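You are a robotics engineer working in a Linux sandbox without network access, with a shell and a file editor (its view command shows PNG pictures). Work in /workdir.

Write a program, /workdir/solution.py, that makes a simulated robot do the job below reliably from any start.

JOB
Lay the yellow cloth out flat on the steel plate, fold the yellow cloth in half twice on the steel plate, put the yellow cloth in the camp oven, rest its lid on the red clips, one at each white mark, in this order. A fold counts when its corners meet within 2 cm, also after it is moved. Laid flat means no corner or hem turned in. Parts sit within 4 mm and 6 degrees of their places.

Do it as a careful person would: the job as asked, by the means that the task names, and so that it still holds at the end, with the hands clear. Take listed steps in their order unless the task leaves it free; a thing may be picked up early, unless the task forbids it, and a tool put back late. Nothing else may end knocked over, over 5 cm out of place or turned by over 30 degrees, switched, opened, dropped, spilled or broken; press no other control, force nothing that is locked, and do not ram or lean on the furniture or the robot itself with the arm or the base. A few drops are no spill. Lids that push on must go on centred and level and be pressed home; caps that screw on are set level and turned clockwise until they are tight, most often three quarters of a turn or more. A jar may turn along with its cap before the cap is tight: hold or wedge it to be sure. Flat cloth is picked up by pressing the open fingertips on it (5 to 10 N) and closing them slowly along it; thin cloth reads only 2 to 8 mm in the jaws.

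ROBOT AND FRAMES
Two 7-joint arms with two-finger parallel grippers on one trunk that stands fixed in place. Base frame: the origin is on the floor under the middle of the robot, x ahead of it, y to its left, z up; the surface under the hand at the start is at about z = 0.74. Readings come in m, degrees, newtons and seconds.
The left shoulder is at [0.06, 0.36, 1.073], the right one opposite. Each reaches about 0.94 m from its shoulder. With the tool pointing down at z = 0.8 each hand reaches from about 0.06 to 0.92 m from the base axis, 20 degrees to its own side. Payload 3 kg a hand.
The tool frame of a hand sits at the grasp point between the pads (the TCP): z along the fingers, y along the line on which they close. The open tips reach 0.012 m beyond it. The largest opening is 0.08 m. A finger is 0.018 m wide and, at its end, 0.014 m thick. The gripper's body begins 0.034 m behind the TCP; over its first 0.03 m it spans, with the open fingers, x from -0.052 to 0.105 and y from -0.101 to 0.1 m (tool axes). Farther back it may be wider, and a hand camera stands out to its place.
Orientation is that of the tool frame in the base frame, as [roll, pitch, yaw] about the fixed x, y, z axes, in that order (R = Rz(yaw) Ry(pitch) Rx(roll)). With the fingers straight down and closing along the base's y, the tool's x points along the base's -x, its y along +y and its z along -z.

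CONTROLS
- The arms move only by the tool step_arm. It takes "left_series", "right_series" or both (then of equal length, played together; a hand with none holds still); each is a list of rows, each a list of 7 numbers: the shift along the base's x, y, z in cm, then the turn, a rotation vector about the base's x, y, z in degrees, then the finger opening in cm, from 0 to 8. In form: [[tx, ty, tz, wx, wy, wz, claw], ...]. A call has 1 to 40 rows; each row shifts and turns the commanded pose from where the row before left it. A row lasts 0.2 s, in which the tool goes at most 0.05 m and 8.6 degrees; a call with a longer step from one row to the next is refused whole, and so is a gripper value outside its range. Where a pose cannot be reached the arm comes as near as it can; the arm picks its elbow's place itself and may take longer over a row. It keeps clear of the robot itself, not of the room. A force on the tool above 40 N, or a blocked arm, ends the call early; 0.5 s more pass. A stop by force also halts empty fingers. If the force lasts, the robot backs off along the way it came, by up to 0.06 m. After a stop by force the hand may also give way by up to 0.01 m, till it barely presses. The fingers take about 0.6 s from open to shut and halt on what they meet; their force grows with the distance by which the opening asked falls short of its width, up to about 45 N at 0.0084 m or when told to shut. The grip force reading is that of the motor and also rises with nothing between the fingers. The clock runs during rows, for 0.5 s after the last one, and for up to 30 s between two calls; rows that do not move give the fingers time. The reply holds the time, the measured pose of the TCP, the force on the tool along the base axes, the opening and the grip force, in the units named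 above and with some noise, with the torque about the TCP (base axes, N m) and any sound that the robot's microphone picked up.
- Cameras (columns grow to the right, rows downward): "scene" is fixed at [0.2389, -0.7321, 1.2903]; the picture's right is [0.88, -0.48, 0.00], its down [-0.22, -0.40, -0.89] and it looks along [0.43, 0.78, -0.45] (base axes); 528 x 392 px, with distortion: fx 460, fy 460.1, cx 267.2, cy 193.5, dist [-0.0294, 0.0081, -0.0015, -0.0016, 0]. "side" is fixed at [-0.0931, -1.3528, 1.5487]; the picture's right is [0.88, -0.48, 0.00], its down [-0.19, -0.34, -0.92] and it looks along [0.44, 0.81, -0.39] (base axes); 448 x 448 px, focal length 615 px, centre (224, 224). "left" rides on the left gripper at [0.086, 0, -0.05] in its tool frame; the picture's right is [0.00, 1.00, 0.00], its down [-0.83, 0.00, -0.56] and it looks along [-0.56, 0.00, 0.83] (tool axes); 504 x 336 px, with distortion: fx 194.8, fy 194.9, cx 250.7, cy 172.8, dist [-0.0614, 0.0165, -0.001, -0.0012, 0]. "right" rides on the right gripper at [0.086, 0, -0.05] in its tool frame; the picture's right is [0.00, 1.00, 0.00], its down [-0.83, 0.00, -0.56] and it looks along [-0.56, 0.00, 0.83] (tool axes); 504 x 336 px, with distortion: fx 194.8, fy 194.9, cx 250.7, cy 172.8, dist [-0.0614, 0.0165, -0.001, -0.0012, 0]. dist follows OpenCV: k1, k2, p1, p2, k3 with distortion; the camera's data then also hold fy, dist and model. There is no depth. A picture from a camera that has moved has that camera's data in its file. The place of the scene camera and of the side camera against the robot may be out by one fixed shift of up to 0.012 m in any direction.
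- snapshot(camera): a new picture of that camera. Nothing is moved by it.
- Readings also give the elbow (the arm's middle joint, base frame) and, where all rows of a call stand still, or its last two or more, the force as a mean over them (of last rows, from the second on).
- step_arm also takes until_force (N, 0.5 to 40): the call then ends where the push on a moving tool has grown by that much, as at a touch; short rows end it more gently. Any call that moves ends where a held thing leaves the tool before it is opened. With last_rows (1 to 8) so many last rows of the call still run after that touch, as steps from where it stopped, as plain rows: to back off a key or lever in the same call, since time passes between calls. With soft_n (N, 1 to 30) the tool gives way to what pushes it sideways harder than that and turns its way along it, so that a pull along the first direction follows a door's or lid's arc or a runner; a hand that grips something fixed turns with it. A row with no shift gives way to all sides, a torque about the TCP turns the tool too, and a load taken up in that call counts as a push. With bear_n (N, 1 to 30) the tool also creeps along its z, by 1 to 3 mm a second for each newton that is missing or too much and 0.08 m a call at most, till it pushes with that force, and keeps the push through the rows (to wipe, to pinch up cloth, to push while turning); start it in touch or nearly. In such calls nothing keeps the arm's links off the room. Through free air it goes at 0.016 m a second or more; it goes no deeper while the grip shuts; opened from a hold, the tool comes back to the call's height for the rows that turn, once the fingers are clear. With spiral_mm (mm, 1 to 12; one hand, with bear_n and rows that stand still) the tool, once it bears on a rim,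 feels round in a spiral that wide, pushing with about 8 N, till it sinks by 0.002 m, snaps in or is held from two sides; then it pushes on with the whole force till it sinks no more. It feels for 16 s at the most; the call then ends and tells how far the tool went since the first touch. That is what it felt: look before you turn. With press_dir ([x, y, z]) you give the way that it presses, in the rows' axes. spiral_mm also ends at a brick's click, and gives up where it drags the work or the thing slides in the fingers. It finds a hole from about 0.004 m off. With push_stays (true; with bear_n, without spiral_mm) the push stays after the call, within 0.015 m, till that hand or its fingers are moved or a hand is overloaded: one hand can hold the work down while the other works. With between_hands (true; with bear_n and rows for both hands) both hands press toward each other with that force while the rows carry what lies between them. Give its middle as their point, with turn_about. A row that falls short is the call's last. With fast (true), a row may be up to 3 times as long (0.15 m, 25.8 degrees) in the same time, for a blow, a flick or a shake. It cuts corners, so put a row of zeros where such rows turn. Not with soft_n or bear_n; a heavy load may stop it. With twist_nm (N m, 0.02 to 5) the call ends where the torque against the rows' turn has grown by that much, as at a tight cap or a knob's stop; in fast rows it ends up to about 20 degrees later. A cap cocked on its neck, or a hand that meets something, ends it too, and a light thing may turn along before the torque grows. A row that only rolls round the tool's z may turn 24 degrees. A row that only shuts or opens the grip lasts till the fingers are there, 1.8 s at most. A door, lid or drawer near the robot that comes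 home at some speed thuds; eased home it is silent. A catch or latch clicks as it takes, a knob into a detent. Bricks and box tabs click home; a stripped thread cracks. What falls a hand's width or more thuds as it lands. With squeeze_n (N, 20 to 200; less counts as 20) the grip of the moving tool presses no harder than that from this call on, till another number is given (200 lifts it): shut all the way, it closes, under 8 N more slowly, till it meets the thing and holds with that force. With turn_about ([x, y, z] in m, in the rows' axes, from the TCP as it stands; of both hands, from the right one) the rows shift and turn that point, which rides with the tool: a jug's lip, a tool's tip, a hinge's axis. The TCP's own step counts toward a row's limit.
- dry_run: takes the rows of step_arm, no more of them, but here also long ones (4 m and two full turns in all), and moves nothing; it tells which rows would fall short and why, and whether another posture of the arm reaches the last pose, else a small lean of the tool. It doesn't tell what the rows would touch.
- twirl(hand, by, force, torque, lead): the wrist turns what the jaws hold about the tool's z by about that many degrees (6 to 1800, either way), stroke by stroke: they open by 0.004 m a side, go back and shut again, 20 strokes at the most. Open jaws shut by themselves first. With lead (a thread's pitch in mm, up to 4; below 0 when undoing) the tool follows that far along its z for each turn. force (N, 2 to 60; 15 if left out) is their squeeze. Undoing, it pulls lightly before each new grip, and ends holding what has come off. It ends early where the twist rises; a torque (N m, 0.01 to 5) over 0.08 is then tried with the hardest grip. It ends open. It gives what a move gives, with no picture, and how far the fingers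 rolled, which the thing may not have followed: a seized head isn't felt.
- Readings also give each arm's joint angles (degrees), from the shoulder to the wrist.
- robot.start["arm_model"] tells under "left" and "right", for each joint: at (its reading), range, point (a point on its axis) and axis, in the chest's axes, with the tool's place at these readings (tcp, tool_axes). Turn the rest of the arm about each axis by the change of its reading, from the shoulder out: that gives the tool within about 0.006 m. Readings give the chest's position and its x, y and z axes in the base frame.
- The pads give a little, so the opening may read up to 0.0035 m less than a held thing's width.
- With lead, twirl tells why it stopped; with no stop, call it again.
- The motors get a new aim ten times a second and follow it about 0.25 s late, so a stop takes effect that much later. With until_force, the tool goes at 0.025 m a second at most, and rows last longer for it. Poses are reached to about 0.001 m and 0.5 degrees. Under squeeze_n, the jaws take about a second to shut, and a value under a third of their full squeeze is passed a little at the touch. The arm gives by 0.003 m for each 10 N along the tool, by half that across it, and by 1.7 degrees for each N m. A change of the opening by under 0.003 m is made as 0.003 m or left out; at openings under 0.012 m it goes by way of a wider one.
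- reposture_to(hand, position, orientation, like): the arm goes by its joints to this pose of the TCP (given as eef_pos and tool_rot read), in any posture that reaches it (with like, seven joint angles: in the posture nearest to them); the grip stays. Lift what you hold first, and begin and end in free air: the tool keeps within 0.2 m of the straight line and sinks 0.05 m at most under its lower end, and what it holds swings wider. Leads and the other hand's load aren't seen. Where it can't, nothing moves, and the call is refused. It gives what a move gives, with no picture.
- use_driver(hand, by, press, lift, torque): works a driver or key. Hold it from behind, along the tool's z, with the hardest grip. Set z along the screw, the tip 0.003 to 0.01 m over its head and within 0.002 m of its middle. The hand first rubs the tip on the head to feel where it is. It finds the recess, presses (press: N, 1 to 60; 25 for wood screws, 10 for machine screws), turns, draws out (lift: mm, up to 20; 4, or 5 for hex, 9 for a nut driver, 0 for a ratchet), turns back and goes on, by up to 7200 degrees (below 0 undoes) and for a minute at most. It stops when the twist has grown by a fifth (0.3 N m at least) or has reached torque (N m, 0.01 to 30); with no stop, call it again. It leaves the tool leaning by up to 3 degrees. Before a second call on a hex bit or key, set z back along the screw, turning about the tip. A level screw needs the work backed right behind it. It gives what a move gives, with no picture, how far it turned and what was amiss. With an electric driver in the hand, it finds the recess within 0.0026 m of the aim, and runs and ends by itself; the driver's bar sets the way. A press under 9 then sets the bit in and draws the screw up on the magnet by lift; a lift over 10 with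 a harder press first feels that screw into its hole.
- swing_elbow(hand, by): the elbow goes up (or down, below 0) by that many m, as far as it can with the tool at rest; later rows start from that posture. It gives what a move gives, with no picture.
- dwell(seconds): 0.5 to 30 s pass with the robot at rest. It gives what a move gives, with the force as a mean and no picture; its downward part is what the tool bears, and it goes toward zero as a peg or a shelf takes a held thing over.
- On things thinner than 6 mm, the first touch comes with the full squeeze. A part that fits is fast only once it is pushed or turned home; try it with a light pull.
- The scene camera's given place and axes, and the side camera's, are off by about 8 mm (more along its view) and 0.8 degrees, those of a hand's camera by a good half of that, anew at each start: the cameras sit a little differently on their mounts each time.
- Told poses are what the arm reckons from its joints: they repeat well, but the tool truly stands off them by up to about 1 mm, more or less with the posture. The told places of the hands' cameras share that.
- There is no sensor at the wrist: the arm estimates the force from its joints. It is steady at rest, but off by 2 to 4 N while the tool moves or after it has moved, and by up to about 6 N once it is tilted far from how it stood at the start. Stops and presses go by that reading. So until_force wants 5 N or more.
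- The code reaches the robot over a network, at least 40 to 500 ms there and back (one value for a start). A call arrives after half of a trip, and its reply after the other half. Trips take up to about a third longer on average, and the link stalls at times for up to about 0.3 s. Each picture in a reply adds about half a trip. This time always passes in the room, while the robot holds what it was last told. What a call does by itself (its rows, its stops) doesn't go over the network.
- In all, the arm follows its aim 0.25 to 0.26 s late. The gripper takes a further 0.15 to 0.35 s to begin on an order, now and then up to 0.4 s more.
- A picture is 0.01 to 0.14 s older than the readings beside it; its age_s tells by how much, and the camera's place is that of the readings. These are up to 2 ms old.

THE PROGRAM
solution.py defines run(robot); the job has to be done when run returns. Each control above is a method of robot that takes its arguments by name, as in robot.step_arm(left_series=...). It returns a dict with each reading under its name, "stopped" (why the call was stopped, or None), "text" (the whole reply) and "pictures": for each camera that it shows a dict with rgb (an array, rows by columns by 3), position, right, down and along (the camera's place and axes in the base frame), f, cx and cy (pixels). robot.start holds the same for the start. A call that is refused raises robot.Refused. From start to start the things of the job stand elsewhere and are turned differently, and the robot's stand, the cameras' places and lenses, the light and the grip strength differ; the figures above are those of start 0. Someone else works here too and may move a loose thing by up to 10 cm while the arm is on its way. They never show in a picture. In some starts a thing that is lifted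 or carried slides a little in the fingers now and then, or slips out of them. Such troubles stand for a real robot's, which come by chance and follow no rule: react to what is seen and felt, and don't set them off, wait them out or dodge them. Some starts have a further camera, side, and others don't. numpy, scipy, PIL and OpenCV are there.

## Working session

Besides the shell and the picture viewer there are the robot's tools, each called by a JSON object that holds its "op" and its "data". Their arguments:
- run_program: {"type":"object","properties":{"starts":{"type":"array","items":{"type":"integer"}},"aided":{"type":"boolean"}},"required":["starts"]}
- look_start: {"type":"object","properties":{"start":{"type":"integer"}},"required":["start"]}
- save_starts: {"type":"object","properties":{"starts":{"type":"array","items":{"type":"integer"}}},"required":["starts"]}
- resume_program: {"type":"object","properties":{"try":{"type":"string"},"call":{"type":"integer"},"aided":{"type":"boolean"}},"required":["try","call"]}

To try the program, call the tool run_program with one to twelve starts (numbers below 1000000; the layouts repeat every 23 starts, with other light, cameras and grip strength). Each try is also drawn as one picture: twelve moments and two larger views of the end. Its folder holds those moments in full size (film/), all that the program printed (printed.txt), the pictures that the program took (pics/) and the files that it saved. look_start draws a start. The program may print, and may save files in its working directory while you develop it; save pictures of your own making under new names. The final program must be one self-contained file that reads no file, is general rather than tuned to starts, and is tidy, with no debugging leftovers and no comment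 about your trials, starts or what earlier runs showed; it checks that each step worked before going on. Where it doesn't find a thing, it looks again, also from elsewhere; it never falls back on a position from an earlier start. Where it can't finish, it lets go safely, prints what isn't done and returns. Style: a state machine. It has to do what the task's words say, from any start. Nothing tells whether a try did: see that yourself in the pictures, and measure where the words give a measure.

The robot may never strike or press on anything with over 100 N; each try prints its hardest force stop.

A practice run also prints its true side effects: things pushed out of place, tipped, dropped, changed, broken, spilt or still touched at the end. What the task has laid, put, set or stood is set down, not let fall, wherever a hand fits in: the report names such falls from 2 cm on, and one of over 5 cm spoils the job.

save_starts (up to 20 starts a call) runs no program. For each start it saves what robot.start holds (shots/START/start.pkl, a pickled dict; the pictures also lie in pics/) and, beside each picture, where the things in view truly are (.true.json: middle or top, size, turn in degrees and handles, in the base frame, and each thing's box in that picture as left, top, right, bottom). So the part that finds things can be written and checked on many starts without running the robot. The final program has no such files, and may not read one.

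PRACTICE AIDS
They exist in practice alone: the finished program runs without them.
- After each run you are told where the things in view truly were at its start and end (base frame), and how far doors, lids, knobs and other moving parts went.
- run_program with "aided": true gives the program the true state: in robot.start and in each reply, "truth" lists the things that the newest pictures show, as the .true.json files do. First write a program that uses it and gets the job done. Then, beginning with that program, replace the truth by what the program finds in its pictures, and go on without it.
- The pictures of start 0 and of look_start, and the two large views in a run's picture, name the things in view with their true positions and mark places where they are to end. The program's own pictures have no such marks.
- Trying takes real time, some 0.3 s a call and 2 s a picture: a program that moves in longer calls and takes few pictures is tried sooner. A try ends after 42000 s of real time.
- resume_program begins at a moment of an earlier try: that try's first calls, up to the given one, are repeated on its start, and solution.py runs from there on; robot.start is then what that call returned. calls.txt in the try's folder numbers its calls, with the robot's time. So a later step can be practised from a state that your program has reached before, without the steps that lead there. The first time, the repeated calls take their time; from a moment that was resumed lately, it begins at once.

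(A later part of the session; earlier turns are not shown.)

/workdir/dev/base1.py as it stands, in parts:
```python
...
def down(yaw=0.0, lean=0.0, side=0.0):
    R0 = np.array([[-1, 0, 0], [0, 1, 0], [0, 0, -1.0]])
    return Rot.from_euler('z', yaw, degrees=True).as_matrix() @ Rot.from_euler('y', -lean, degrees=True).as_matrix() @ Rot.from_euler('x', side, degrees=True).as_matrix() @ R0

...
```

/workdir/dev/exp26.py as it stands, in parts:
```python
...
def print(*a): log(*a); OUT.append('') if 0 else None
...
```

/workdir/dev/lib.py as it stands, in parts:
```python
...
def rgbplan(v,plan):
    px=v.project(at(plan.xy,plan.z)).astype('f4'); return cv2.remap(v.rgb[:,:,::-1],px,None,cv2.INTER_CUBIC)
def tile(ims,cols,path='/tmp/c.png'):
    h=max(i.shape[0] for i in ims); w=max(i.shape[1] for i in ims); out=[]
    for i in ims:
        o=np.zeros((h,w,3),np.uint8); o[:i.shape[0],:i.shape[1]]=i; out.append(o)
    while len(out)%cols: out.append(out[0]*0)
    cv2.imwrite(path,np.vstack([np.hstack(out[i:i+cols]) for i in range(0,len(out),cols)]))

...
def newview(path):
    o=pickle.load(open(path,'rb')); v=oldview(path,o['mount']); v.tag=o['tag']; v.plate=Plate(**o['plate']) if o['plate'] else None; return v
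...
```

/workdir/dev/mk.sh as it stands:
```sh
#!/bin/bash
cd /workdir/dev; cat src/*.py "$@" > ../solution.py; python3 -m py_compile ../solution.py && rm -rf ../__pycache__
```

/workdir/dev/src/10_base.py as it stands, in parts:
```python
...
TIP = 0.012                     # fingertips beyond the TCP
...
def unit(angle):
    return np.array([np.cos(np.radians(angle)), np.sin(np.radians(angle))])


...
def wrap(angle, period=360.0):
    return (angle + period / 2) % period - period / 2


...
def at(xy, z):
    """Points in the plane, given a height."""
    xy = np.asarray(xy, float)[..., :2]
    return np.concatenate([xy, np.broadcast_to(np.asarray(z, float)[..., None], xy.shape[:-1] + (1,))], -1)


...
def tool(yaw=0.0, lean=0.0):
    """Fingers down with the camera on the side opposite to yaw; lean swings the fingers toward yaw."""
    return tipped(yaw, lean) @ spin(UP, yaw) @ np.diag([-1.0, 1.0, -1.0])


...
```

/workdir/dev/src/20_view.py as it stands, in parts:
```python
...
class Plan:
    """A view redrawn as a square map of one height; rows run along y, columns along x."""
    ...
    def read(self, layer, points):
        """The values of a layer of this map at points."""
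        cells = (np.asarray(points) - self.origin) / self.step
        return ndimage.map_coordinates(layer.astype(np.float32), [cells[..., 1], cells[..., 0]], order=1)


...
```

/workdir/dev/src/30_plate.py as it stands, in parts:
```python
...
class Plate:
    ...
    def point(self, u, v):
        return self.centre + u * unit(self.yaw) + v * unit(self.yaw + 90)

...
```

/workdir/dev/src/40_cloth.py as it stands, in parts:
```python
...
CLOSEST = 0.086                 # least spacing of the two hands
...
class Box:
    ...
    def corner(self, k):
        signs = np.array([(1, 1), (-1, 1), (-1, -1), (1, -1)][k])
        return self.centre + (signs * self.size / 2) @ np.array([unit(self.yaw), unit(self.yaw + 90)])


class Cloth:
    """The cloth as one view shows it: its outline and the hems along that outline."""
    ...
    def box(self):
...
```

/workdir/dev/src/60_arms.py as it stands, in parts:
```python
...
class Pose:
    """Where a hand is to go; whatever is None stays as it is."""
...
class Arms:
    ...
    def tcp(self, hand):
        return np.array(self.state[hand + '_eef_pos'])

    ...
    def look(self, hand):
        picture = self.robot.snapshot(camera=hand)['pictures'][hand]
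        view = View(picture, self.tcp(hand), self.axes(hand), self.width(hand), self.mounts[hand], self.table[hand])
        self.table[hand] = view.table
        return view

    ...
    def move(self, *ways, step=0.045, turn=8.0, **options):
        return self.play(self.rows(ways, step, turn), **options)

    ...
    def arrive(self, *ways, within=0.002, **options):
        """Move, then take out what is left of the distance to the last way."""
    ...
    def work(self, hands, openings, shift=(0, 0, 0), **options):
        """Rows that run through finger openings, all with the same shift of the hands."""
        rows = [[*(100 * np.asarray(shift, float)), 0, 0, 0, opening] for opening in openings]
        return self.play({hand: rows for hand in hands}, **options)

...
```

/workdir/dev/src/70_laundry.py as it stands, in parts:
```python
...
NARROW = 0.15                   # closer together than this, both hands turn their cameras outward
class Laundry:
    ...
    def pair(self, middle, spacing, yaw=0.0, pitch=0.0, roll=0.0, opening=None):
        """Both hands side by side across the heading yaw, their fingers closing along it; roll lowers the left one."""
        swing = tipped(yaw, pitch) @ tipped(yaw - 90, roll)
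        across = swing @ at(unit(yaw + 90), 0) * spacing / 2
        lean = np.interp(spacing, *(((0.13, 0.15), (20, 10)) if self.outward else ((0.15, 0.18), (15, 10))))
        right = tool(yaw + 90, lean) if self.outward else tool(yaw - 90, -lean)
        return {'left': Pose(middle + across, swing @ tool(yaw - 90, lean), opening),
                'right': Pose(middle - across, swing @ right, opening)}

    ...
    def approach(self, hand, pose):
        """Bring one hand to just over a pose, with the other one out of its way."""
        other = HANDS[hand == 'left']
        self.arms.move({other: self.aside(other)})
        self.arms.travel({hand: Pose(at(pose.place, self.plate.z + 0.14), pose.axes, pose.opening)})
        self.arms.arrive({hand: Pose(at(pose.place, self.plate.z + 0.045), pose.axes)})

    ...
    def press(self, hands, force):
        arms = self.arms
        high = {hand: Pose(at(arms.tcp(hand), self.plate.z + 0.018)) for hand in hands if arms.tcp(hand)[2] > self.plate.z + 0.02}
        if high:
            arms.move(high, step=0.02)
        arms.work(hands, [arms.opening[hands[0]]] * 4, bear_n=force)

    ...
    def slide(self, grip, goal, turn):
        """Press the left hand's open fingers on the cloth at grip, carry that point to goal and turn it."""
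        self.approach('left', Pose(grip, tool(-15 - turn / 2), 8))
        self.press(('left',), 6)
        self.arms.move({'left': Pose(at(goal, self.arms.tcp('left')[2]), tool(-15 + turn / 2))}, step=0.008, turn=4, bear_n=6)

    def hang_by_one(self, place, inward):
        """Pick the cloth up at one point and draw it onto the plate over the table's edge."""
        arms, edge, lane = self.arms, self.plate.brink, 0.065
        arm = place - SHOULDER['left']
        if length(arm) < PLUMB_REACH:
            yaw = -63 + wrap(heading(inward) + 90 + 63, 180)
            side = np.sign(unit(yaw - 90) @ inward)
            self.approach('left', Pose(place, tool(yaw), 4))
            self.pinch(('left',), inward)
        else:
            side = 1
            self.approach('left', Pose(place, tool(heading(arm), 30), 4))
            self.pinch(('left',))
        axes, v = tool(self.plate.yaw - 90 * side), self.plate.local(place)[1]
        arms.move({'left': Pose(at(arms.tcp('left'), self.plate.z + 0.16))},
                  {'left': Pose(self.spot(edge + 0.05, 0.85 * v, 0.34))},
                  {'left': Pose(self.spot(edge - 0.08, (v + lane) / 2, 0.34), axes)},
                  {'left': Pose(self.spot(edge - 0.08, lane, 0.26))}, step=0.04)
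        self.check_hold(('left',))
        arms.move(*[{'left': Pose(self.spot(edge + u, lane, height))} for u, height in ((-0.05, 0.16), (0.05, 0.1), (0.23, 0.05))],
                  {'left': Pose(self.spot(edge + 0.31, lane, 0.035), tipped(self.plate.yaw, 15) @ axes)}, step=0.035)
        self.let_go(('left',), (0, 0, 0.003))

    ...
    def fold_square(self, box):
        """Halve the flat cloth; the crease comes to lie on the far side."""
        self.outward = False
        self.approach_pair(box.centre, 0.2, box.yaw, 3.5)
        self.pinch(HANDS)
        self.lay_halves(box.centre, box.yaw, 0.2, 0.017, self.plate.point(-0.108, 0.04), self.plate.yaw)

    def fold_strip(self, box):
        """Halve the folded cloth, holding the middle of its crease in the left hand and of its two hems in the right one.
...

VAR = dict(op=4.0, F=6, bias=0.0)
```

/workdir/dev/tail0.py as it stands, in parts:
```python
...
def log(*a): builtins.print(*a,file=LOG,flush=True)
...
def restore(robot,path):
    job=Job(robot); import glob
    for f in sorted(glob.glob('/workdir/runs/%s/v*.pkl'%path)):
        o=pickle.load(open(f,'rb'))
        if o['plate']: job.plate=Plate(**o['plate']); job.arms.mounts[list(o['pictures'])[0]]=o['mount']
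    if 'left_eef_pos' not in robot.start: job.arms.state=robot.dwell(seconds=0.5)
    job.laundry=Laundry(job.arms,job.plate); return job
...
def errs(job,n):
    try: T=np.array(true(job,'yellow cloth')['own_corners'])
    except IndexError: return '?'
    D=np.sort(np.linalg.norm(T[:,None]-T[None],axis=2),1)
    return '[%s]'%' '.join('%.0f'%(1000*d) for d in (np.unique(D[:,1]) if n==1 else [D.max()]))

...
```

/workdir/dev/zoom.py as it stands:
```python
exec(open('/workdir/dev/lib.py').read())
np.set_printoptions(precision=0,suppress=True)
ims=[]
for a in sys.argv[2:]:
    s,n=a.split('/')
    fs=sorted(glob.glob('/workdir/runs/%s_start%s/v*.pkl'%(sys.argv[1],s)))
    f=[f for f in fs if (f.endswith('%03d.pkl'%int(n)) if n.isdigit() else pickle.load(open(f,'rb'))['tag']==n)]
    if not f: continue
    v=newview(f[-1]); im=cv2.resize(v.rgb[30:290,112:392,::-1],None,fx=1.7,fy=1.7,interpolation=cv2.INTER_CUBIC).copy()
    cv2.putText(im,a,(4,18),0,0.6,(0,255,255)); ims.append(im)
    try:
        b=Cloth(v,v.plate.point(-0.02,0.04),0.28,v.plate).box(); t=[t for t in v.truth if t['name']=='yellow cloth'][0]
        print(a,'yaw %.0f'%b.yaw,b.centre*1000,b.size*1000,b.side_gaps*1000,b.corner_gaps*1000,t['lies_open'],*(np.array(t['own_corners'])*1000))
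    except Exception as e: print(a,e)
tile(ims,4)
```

View /tmp/c.png

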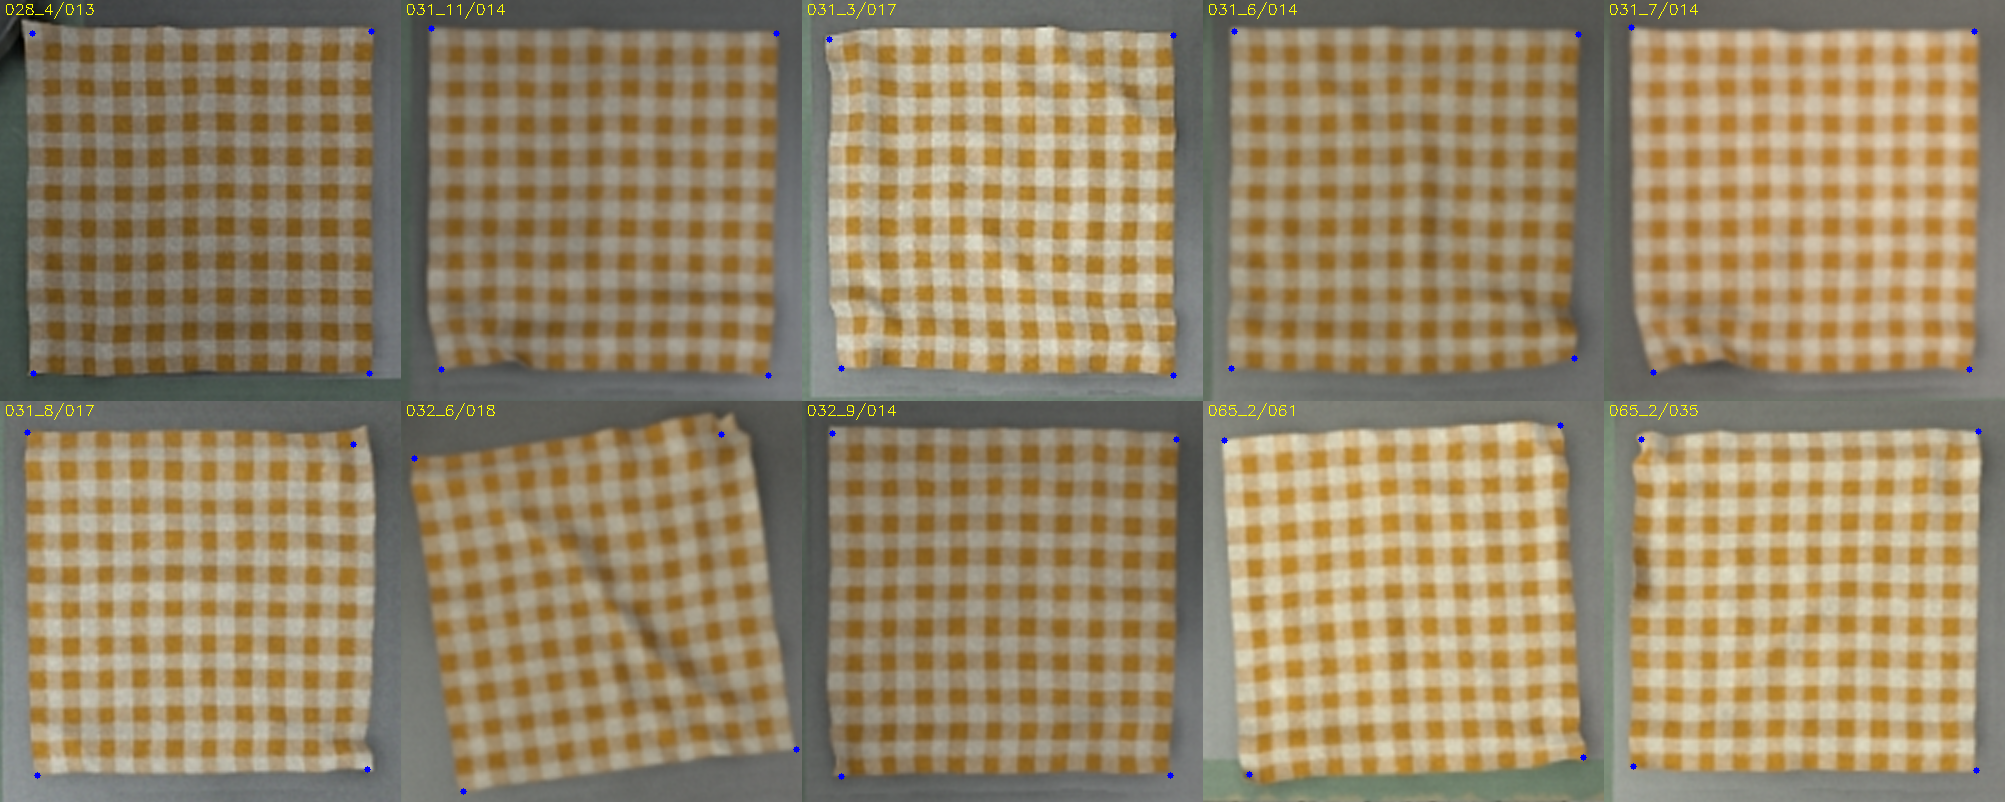

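```bash
cd /workdir; grep -n snapshot runs/065_start0/calls.txt | sed -n '29p'; grep -n snapshot runs/031_start8/calls.txt | sed -n '17p'; grep -n snapshot runs/065_start2/calls.txt | sed -n '16p'; cd dev; python3 - <<'E'
s=open('src/70_laundry.py').read()
s=s.replace("""        lean = np.interp(spacing, *(((0.13, 0.15), (20, 10)) if self.outward else ((0.15, 0.18), (15, 10))))
        right = tool(yaw + 90, lean) if self.outward else tool(yaw - 90, -lean)
""","""        if self.outward:
            lean = np.interp(spacing, (CLOSEST, 0.105, NARROW), (20, 13, 10))
            right = tool(yaw + 90, np.interp(spacing, (0.13, NARROW), (20, 10)))
        else:
            lean = np.interp(spacing, (NARROW, 0.18), (15, 10))
            right = tool(yaw - 90, -lean)
""")
s=s.replace("self.plate.point(-0.108, 0.04), self.plate.yaw)","self.plate.point(-0.113, 0.04), self.plate.yaw)")
s=s.replace("""    def hang_by_one(""","""    def iron(self, corner, outward):
        \"\"\"Spread the left fingers from inside a corner: the inner one keeps the cloth in place, the outer one runs over the corner.\"\"\"
        self.approach('left', Pose(corner - 0.06 * unit(outward), tool(-90 + wrap(outward, 180)), 1.5))
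        self.press(('left',), VAR['iron'])
        self.arms.work(('left',), np.arange(2, 8.1, 0.5), at(0.0025 * unit(outward), 0), bear_n=VAR['iron'])

    def hang_by_one(""")
s=s.replace("VAR = dict(op=4.0,","VAR = dict(iron=5, op=4.0,")
open('src/70_laundry.py','w').write(s)
E
cat > exp27.py <<'E'
def sideviews(job):
    A=job.arms; p=A.tcp('left')
    for d in ((0,0.13,0),(0,-0.13,0)):
        A.move({'left':Pose(p+d)},{'left':Pose()},{'left':Pose()}); TAG[0]='side'; A.look('left')
def run(robot):
    job=restore(robot,'065_start0'); L=job.laundry; P=job.plate
    def see(t,side=True):
        TAG[0]=t; b=L.see().box(); log(b)
        if side: sideviews(job)
        return b
    try:
        b=see('before')
        L.iron(b.corner(1),b.yaw+135); b=see('ironed')
        L.iron(b.corner(2),b.yaw-135); b=see('ironed2',False)
        L.slide(b.centre,P.point(-0.015,0.045),90); b=see('turned',False)
        L.iron(b.corner(1),b.yaw+135); L.iron(b.corner(2),b.yaw-135); b=see('ironed3')
        L.fold_square(b); b=see('f1'); log('F1',errs(job,1))
        L.fold_strip(b); b=see('f2'); log('F2',errs(job,2),VAR)
    except Exception: log(traceback.format_exc())
E
./mk.sh tail0.py exp27.py; head -3 ../runs/065_start0/calls.txt
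```

```text
359:359 568.6 s snapshot
131:131 307.5 s snapshot
114:114 195.1 s snapshot
1 1.2 s step_arm
2 2.7 s step_arm
3 2.7 s snapshot
```

{"op": "resume_program", "data": {"try": "065_start0", "call": 359, "aided": true}}

```text
start 0: the program ran to its end; ended at 798 s after 144 calls; force stops 0; side effects: none; picture: runs/066_start0/film.png
truly, at the start (base frame, m): yellow cloth middle [0.676, 0.537, 0.759], its own corners [[0.672, 0.545, 0.741], [0.682, 0.451, 0.746], [0.697, 0.455, 0.763], [0.602, 0.611, 0.741]], 29% lying open; steel plate top [0.765, 0.085, 0.74], turned -90.0 degrees; oven top [0.825, -0.208, 0.766], turned -99.0 degrees; camp oven middle [0.825, -0.208, 0.786], turned -99.0 degrees; rim clip middle [0.591, -0.112, 0.76], turned -87.0 degrees; rim clip middle [0.594, -0.166, 0.76], turned -87.0 degrees; rim clip middle [0.597, -0.22, 0.76], turned -87.0 degrees; rim clip middle [0.6, -0.274, 0.76], turned -87.0 degrees; rim clip middle [0.603, -0.328, 0.76], turned -87.0 degrees; camp oven lid middle [0.945, 0.444, 0.766], turned -88.0 degrees; clip board middle [0.597, -0.22, 0.752], turned -87.0 degrees
truly, at the end (base frame, m): yellow cloth middle [0.656, 0.135, 0.744], its own corners [[0.576, 0.089, 0.741], [0.573, 0.088, 0.745], [0.589, 0.071, 0.747], [0.593, 0.075, 0.741]], 28% lying open; steel plate top [0.765, 0.085, 0.74], turned -90.0 degrees; oven top [0.825, -0.208, 0.766], turned -99.0 degrees; camp oven middle [0.825, -0.208, 0.786], turned -99.0 degrees; rim clip middle [0.591, -0.112, 0.76], turned -87.0 degrees; rim clip middle [0.594, -0.166, 0.76], turned -87.0 degrees; rim clip middle [0.597, -0.22, 0.76], turned -87.0 degrees; rim clip middle [0.6, -0.274, 0.76], turned -87.0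 degrees; rim clip middle [0.603, -0.328, 0.76], turned -87.0 degrees; camp oven lid middle [0.945, 0.444, 0.766], turned -88.0 degrees; clip board middle [0.597, -0.22, 0.752], turned -87.0 degrees
```

```bash
cd /workdir; grep -E "^look|^F[12]|Error|Trouble|stopped|Unreach" runs/066_start0/log.txt | grep -v side | cut -c1-200; grep -A16 "^look 3 " runs/066_start0/log.txt | cut -c1-150
```

```text
look 1 before left 575.4 (622 -19 741)(894 -22 743)(893 248 742)(632 245 759) 0.97 0.759
look 4 ironed left 598.2 (585 21 741)(855 13 743)(857 286 741)(596 285 760) 0.98 0.76
look 7 ironed2 left 623.6 (548 -15 741)(819 -19 743)(824 254 741)(563 249 760) 0.97 0.76
look 8 turned left 647.1 (844 -41 741)(906 221 742)(677 294 741)(597 50 760) 0.9 0.76
look 9 ironed3 left 682.4 (768 -55 741)(872 197 743)(621 300 741)(520 56 747) 0.97 0.751
look 12 f1 left 727.9 (590 -12 747)(589 263 741)(587 266 742)(611 0 761) 0.5 0.761
F1 [4 28]
look 15 f2 left 793.2 (576 89 741)(573 88 745)(589 71 747)(593 75 741) 0.28 0.768
F2 [24] {'iron': 5, 'op': 4.0, 'F': 6, 'bias': 0.0, 'w': '4.9/3.0'}
look 3 side left 579.4 (622 -19 741)(894 -22 743)(893 248 742)(632 245 759) 0.97 0.759
  580.2 r(564 -155 990) q33/10/45 y90 w47.1 F(0 -1 -1)  
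  581.8 l(620 -6 1015) q-13/-38/26 y-179 w14.8 F(0 1 -2)  
  584.9 l(666 212 880) q10/-7/42 y-135 w14.8 F(-1 0 1)  
  586.3 l(666 212 785) q9/-10/33 y-136 w14.8 F(0 0 0)  
  587.2 l(666 213 758) q8/-10/30 y-136 w14.8 F(0 0 0)  
  588.6 l(666 212 754) q8/-11/30 y-136 w14.8 F(1 0 4) {'bear_n': 5} 
  591.7 l(644 235 754) q8/-11/27 y-136 w79.8 F(0 -0 4) {'bear_n': 5} 
  592.7 l(643 236 838) q11/-9/35 y-136 w80.2 F(0 1 -1)  
  593.4 l(642 237 880) q12/-8/40 y-136 w80.2 F(0 2 0) r(564 -156 990) q33/10/45 y90 w47.1 F(0 1 -1)  
  594.6 l(642 236 980) q14/-4/52 y-136 w80.2 F(0 1 -0)  
  597.2 l(620 125 1015) q-17/-40/16 y-179 w80.2 F(2 3 -0)  
  598.2 l(620 126 1015) q-17/-40/16 y-179 w80.2 F(2 3 -0)  
look 4 ironed left 598.2 (585 21 741)(855 13 743)(857 286 741)(596 285 760) 0.98 0.76
Box(centre=array([0.72154474, 0.15401129]), yaw=np.float64(-0.6902871745003453), size=array([0.27177508, 0.27328775]), side_gaps=array([0.00390476, 0.
  600.0 l(620 255 1016) q-22/-34/8 y-179 w80.2 F(1 1 -0)  
look 5 side left 600.0 (585 21 741)(855 13 743)(857 286 741)(596 285 760) 0.98 0.76
```

```bash
cd /workdir/dev; python3 - <<'E'
s=open('src/70_laundry.py').read()
a=s.index("    def iron("); b=s.index("    def hang_by_one(")
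s=s[:a]+'''    def iron(self, corner, outward):
        """Brush a raised corner outward with the shut left fingers, just clear of the cloth, and press it down."""
        def tips(inside, height):
            return {'left': Pose(at(corner - inside * unit(outward), self.plate.z + TIP + height))}

        self.approach('left', Pose(corner - 0.06 * unit(outward), tool(-90 + wrap(outward, 180)), 0))
        self.arms.arrive(tips(0.06, VAR['h']), step=0.02)
        self.arms.move(tips(VAR['in'], VAR['h']), step=0.008)
        self.arms.work(('left',), [0] * VAR['n'], bear_n=VAR['iron'])

'''+s[b:]
open('src/70_laundry.py','w').write(s)
E
cat > exp28.py <<'E'
def run(robot):
    job=restore(robot,'065_start0'); L=job.laundry; P=job.plate
    def see(t,side=True):
        TAG[0]=t; b=L.see().box(); return b
    try:
        b=see('before')
        for v in (dict(h=0.007,iron=8,n=5,**{'in':0.017}),dict(h=0.007,iron=20,n=15,**{'in':0.017}),dict(h=0.007,iron=20,n=15,**{'in':0.008})):
            VAR.update(v); L.iron(b.corner(1),b.yaw+135); TAG[0]='on'; job.arms.look('left'); b=see('ironed')
    except Exception: log(traceback.format_exc())
E
./mk.sh tail0.py exp28.py
```

```text
(no output)
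```

{"op": "resume_program", "data": {"try": "065_start0", "call": 359, "aided": true}}

```text
start 0: the program ran to its end; ended at 633 s after 55 calls; force stops 0; side effects: none; picture: runs/067_start0/film.png
truly, at the start (base frame, m): yellow cloth middle [0.676, 0.537, 0.759], its own corners [[0.672, 0.545, 0.741], [0.682, 0.451, 0.746], [0.697, 0.455, 0.763], [0.602, 0.611, 0.741]], 29% lying open; steel plate top [0.765, 0.085, 0.74], turned -90.0 degrees; oven top [0.825, -0.208, 0.766], turned -99.0 degrees; camp oven middle [0.825, -0.208, 0.786], turned -99.0 degrees; rim clip middle [0.591, -0.112, 0.76], turned -87.0 degrees; rim clip middle [0.594, -0.166, 0.76], turned -87.0 degrees; rim clip middle [0.597, -0.22, 0.76], turned -87.0 degrees; rim clip middle [0.6, -0.274, 0.76], turned -87.0 degrees; rim clip middle [0.603, -0.328, 0.76], turned -87.0 degrees; camp oven lid middle [0.945, 0.444, 0.766], turned -88.0 degrees; clip board middle [0.597, -0.22, 0.752], turned -87.0 degrees
truly, at the end (base frame, m): yellow cloth middle [0.758, 0.116, 0.742], its own corners [[0.622, -0.019, 0.741], [0.894, -0.022, 0.743], [0.893, 0.248, 0.742], [0.626, 0.252, 0.75]], 98% lying open; steel plate top [0.765, 0.085, 0.74], turned -90.0 degrees; oven top [0.825, -0.208, 0.766], turned -99.0 degrees; camp oven middle [0.825, -0.208, 0.786], turned -99.0 degrees; rim clip middle [0.591, -0.112, 0.76], turned -87.0 degrees; rim clip middle [0.594, -0.166, 0.76], turned -87.0 degrees; rim clip middle [0.597, -0.22, 0.76], turned -87.0 degrees; rim clip middle [0.6, -0.274, 0.76], turned -87.0 degrees; rim clip middle [0.603, -0.328, 0.76], turned -87.0 degrees; camp oven lid middle [0.945, 0.444, 0.766], turned -88.0 degrees; clip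 board middle [0.597, -0.22, 0.752], turned -87.0 degrees
```

```bash
cd /workdir; grep -E "^look|^F[12]|Error|Trouble|stopped|Unreach|bear" runs/067_start0/log.txt | cut -c1-200
```

```text
look 1 before left 574.7 (622 -19 741)(894 -22 743)(893 248 742)(632 245 759) 0.97 0.759
  586.0 l(637 242 754) q8/-12/26 y-136 w0.0 F(-1 2 7) {'bear_n': 8} 
look 2 on left 586.0 (622 -19 741)(894 -22 743)(893 248 742)(625 254 741) 0.98 0.751
look 3 ironed left 592.8 (622 -19 741)(894 -22 743)(893 248 742)(626 252 751) 0.98 0.751
  606.2 l(638 242 754) q8/-11/26 y-136 w0.0 F(-5 1 21) {'bear_n': 20} 
look 4 on left 606.2 (622 -19 741)(894 -22 743)(893 248 742)(626 254 740) 0.97 0.751
look 5 ironed left 613.1 (622 -19 741)(894 -22 743)(893 248 742)(626 252 751) 0.98 0.751
  626.4 l(632 249 754) q8/-11/25 y-135 w0.0 F(-2 3 20) {'bear_n': 20} 
look 6 on left 626.4 (622 -19 741)(894 -22 743)(893 248 742)(626 253 740) 0.97 0.751
look 7 ironed left 633.4 (622 -19 741)(894 -22 743)(893 248 742)(626 252 750) 0.98 0.751
```

```bash
cd /workdir; cat > /tmp/c3.py <<'E'
exec(open('/workdir/dev/lib.py').read())
np.set_printoptions(precision=1,suppress=True,linewidth=200)
ims=[]
for n in (1,4,9,12,15):
    V=[newview('/workdir/runs/066_start0/v%03d.pkl'%(n+j)) for j in range(3)]; p=V[0].plate
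    C=[Cloth(v,p.point(-0.02,0.04),0.28,p) for v in V]; b=C[0].box()
    T=np.array([t for t in V[0].truth if t['name']=='yellow cloth'][0]['own_corners'])
    idx=[np.argmin(np.linalg.norm(T[:,:2]-b.corner(k),axis=1)) for k in range(4)]
    print(n,'z',(T[idx,2]-0.741)*1000,b.size*1000,b.side_gaps*1000)
    for c,v in zip(C,V):
        print('   ',np.array([((c.outline-b.corner(k))@unit(b.yaw+45+90*k)).max() for k in range(4)])*1000,c.whole,(c.box().centre-b.centre)*1000)
        if n in (12,15): ims.append(np.ascontiguousarray(rgbplan(v,Plan(v,b.centre,0.15 if n==12 else 0.1,p.z,0.00075 if n==12 else 0.0005)).transpose(1,0,2)[::-1,::-1]))
tile(ims,3)
E
python3 /tmp/c3.py
```

```text
1 z [ 1. 18.  0.  2.] [270.1 274.8] [4.  4.4 4.9 2. ]
    [-1.9 -6.4  0.7  5.2] True [0. 0.]
    [ -1.9 -11.4   0.7   5.9] True [ 0.6 -0.5]
    [-2.  -2.2  0.7  4.5] True [-0.3  0.8]
4 z [ 0. 19.  0.  2.] [271.8 273.3] [3.9 4.8 2.6 3.5]
    [-4.2 -0.5 -0.7  4.1] True [0. 0.]
    [-3.5 -5.5 -0.   4.8] True [ 0.  -0.8]
    [-5.   4.5 -1.4  3.4] True [-0.1  0.7]
9 z [2. 0. 6. 0.] [267.3 273.9] [ 2.4  2.6 28.7 37.9]
    [  2.8   1.3 -21.8   0.7] True [0. 0.]
    [  2.4   1.3 -36.7   1.6] False [ 0.4 -0.4]
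    [  2.4  -0.7 -21.8   0.8] False [ 0.8 -0.3]
12 z [ 0.  1.  6. 20.] [137.9 276. ] [16.7  3.   5.2 11.2]
    [  1.2  -1.1  -0.1 -19.7] True [0. 0.]
    [ -0.2  -1.1   2.  -15.4] True [-0.  -0.9]
    [  1.2  -1.8  -0.8 -23.2] True [0.2 0.7]
15 z [0. 0. 6. 0.] [146.5 140.5] [1.4 2.8 3.9 2.4]
    [-1.1 -3.1 -5.2  0.7] True [0. 0.]
    [-3.  -5.2 -4.5  3. ] True [ 0.2 -1.3]
    [ 0.1  3.  -6.9 -1.6] True [-0.2  2.9]
```

View /tmp/c.png

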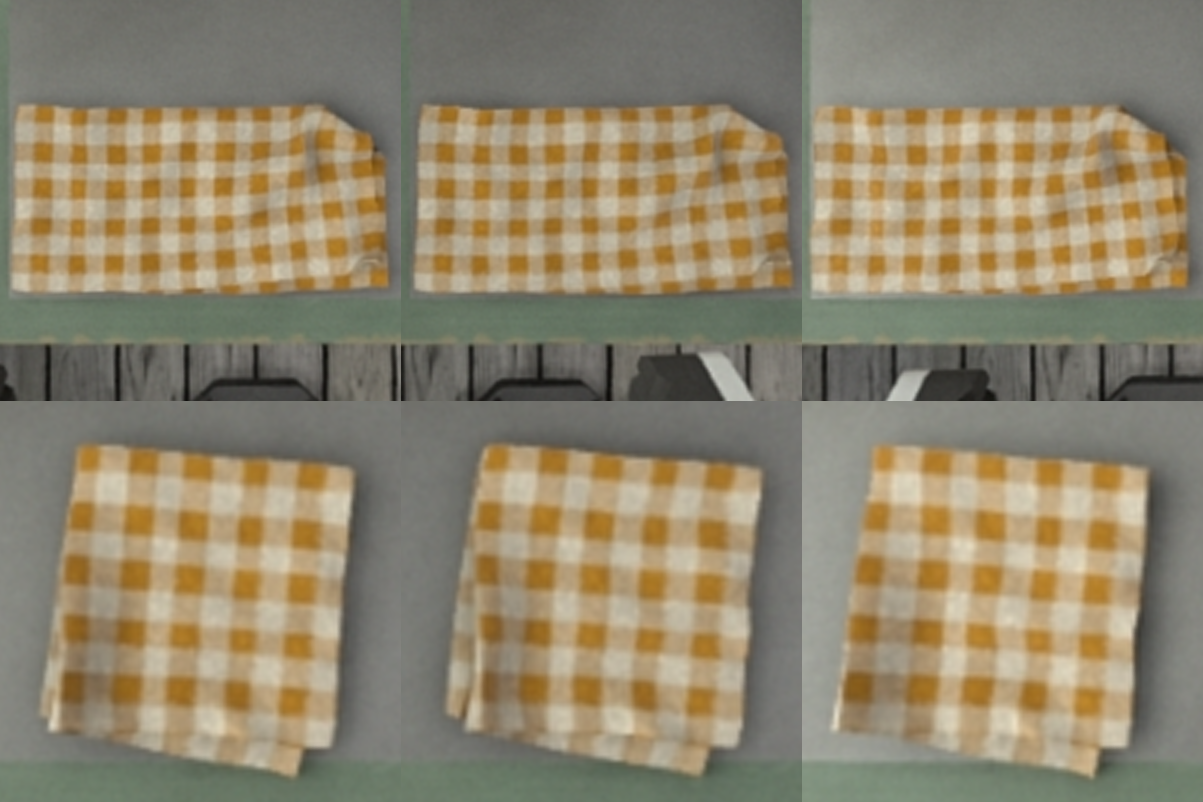

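```bash
cd /workdir; grep -A1 "^look" runs/065_start2/log.txt | grep -A1 -E "inspect.* 0\.(4[7-9]|5[01]) 0\.7[56]" | grep ^look | cut -d' ' -f2 | tr '\n' ' '; sed -n 160,187p runs/065_start2/log.txt | grep -v '^    \|^  File' | cut -c1-170; python3 dev/zoom.py 065 2/36 2/37 2/38 2/39 2/49 2/50 2/63 2/64 | cut -c1-110
```

```text
27 36 37 38 39 40 43 51 59 fold_again: a move was stopped: stopped in row 11 (left hand): the arm was blocked (arm near the other arm); the commanded pose is now the measured one
  267.8 l(739 128 774) q26/-19/82 y-180 w49.9 F(2 -0 -1) r(635 129 775) q-21/5/26 y-0 w49.6 F(-3 0 -0)  
  268.6 l(739 128 807) q27/-19/84 y-180 w49.9 F(2 -0 -2) r(636 129 783) q-21/5/27 y-0 w49.6 F(-2 -1 0)   right hand out of reach, approached as far as the arm can: row 1 
  271.0 l(739 128 890) q67/-53/100 y-180 w49.9 F(0 -1 -1) r(635 129 884) q-23/3/34 y-0 w49.6 F(-2 0 2)   right hand out of reach, approached as far as the arm can: row 3 
Traceback (most recent call last):
<run_path>.Unreachable: a pose is out of reach

find_things: a pose is out of reach
  272.6 r(635 129 889) q1/-24/37 y-0 w49.6 F(-0 2 2)  
2/36 yaw -2 [660. 129.] [137. 277.] [ 3. 15.  5.  3.] [12.  3.  1.  0.] 0.49 [603. 268. 748.] [588.  -9. 742.]
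2/37 yaw 5 [636. 108.] [134. 273.] [ 4. 10.  3.  2.] [7. 0. 1. 3.] 0.48 [560. 239. 750.] [585. -36. 743.] [603
2/38 yaw 5 [665. 108.] [135. 273.] [ 5. 10.  3.  3.] [7. 0. 2. 2.] 0.48 [588. 239. 750.] [613. -36. 743.] [631
2/39 yaw 6 [638. 109.] [134. 273.] [ 4. 10.  5.  3.] [7. 0. 2. 2.] 0.48 [562. 241. 749.] [588. -32. 743.] [603
2/49 yaw 1 [658. 126.] [136. 276.] [4. 2. 2. 4.] [0. 2. 2. 0.] 0.5 [595. 262. 741.] [598. -13. 741.] [594. -17
2/50 yaw 1 [682. 128.] [137. 254.] [3. 1. 3. 3.] [0. 1. 3. 0.] 0.46 [614. 252. 741.] [619.  -3. 741.] [617.  -
2/63 yaw 1 [659. 126.] [137. 276.] [4. 2. 4. 1.] [1. 3. 0. 0.] 0.5 [595. -14. 747.] [597. 256. 755.] [592. 262
2/64 yaw -1 [676. 124.] [137. 253.] [5. 4. 8. 2.] [3. 4. 7. 2.] 0.46 [604.  12. 747.] [616. 241. 755.] [609. 2
```

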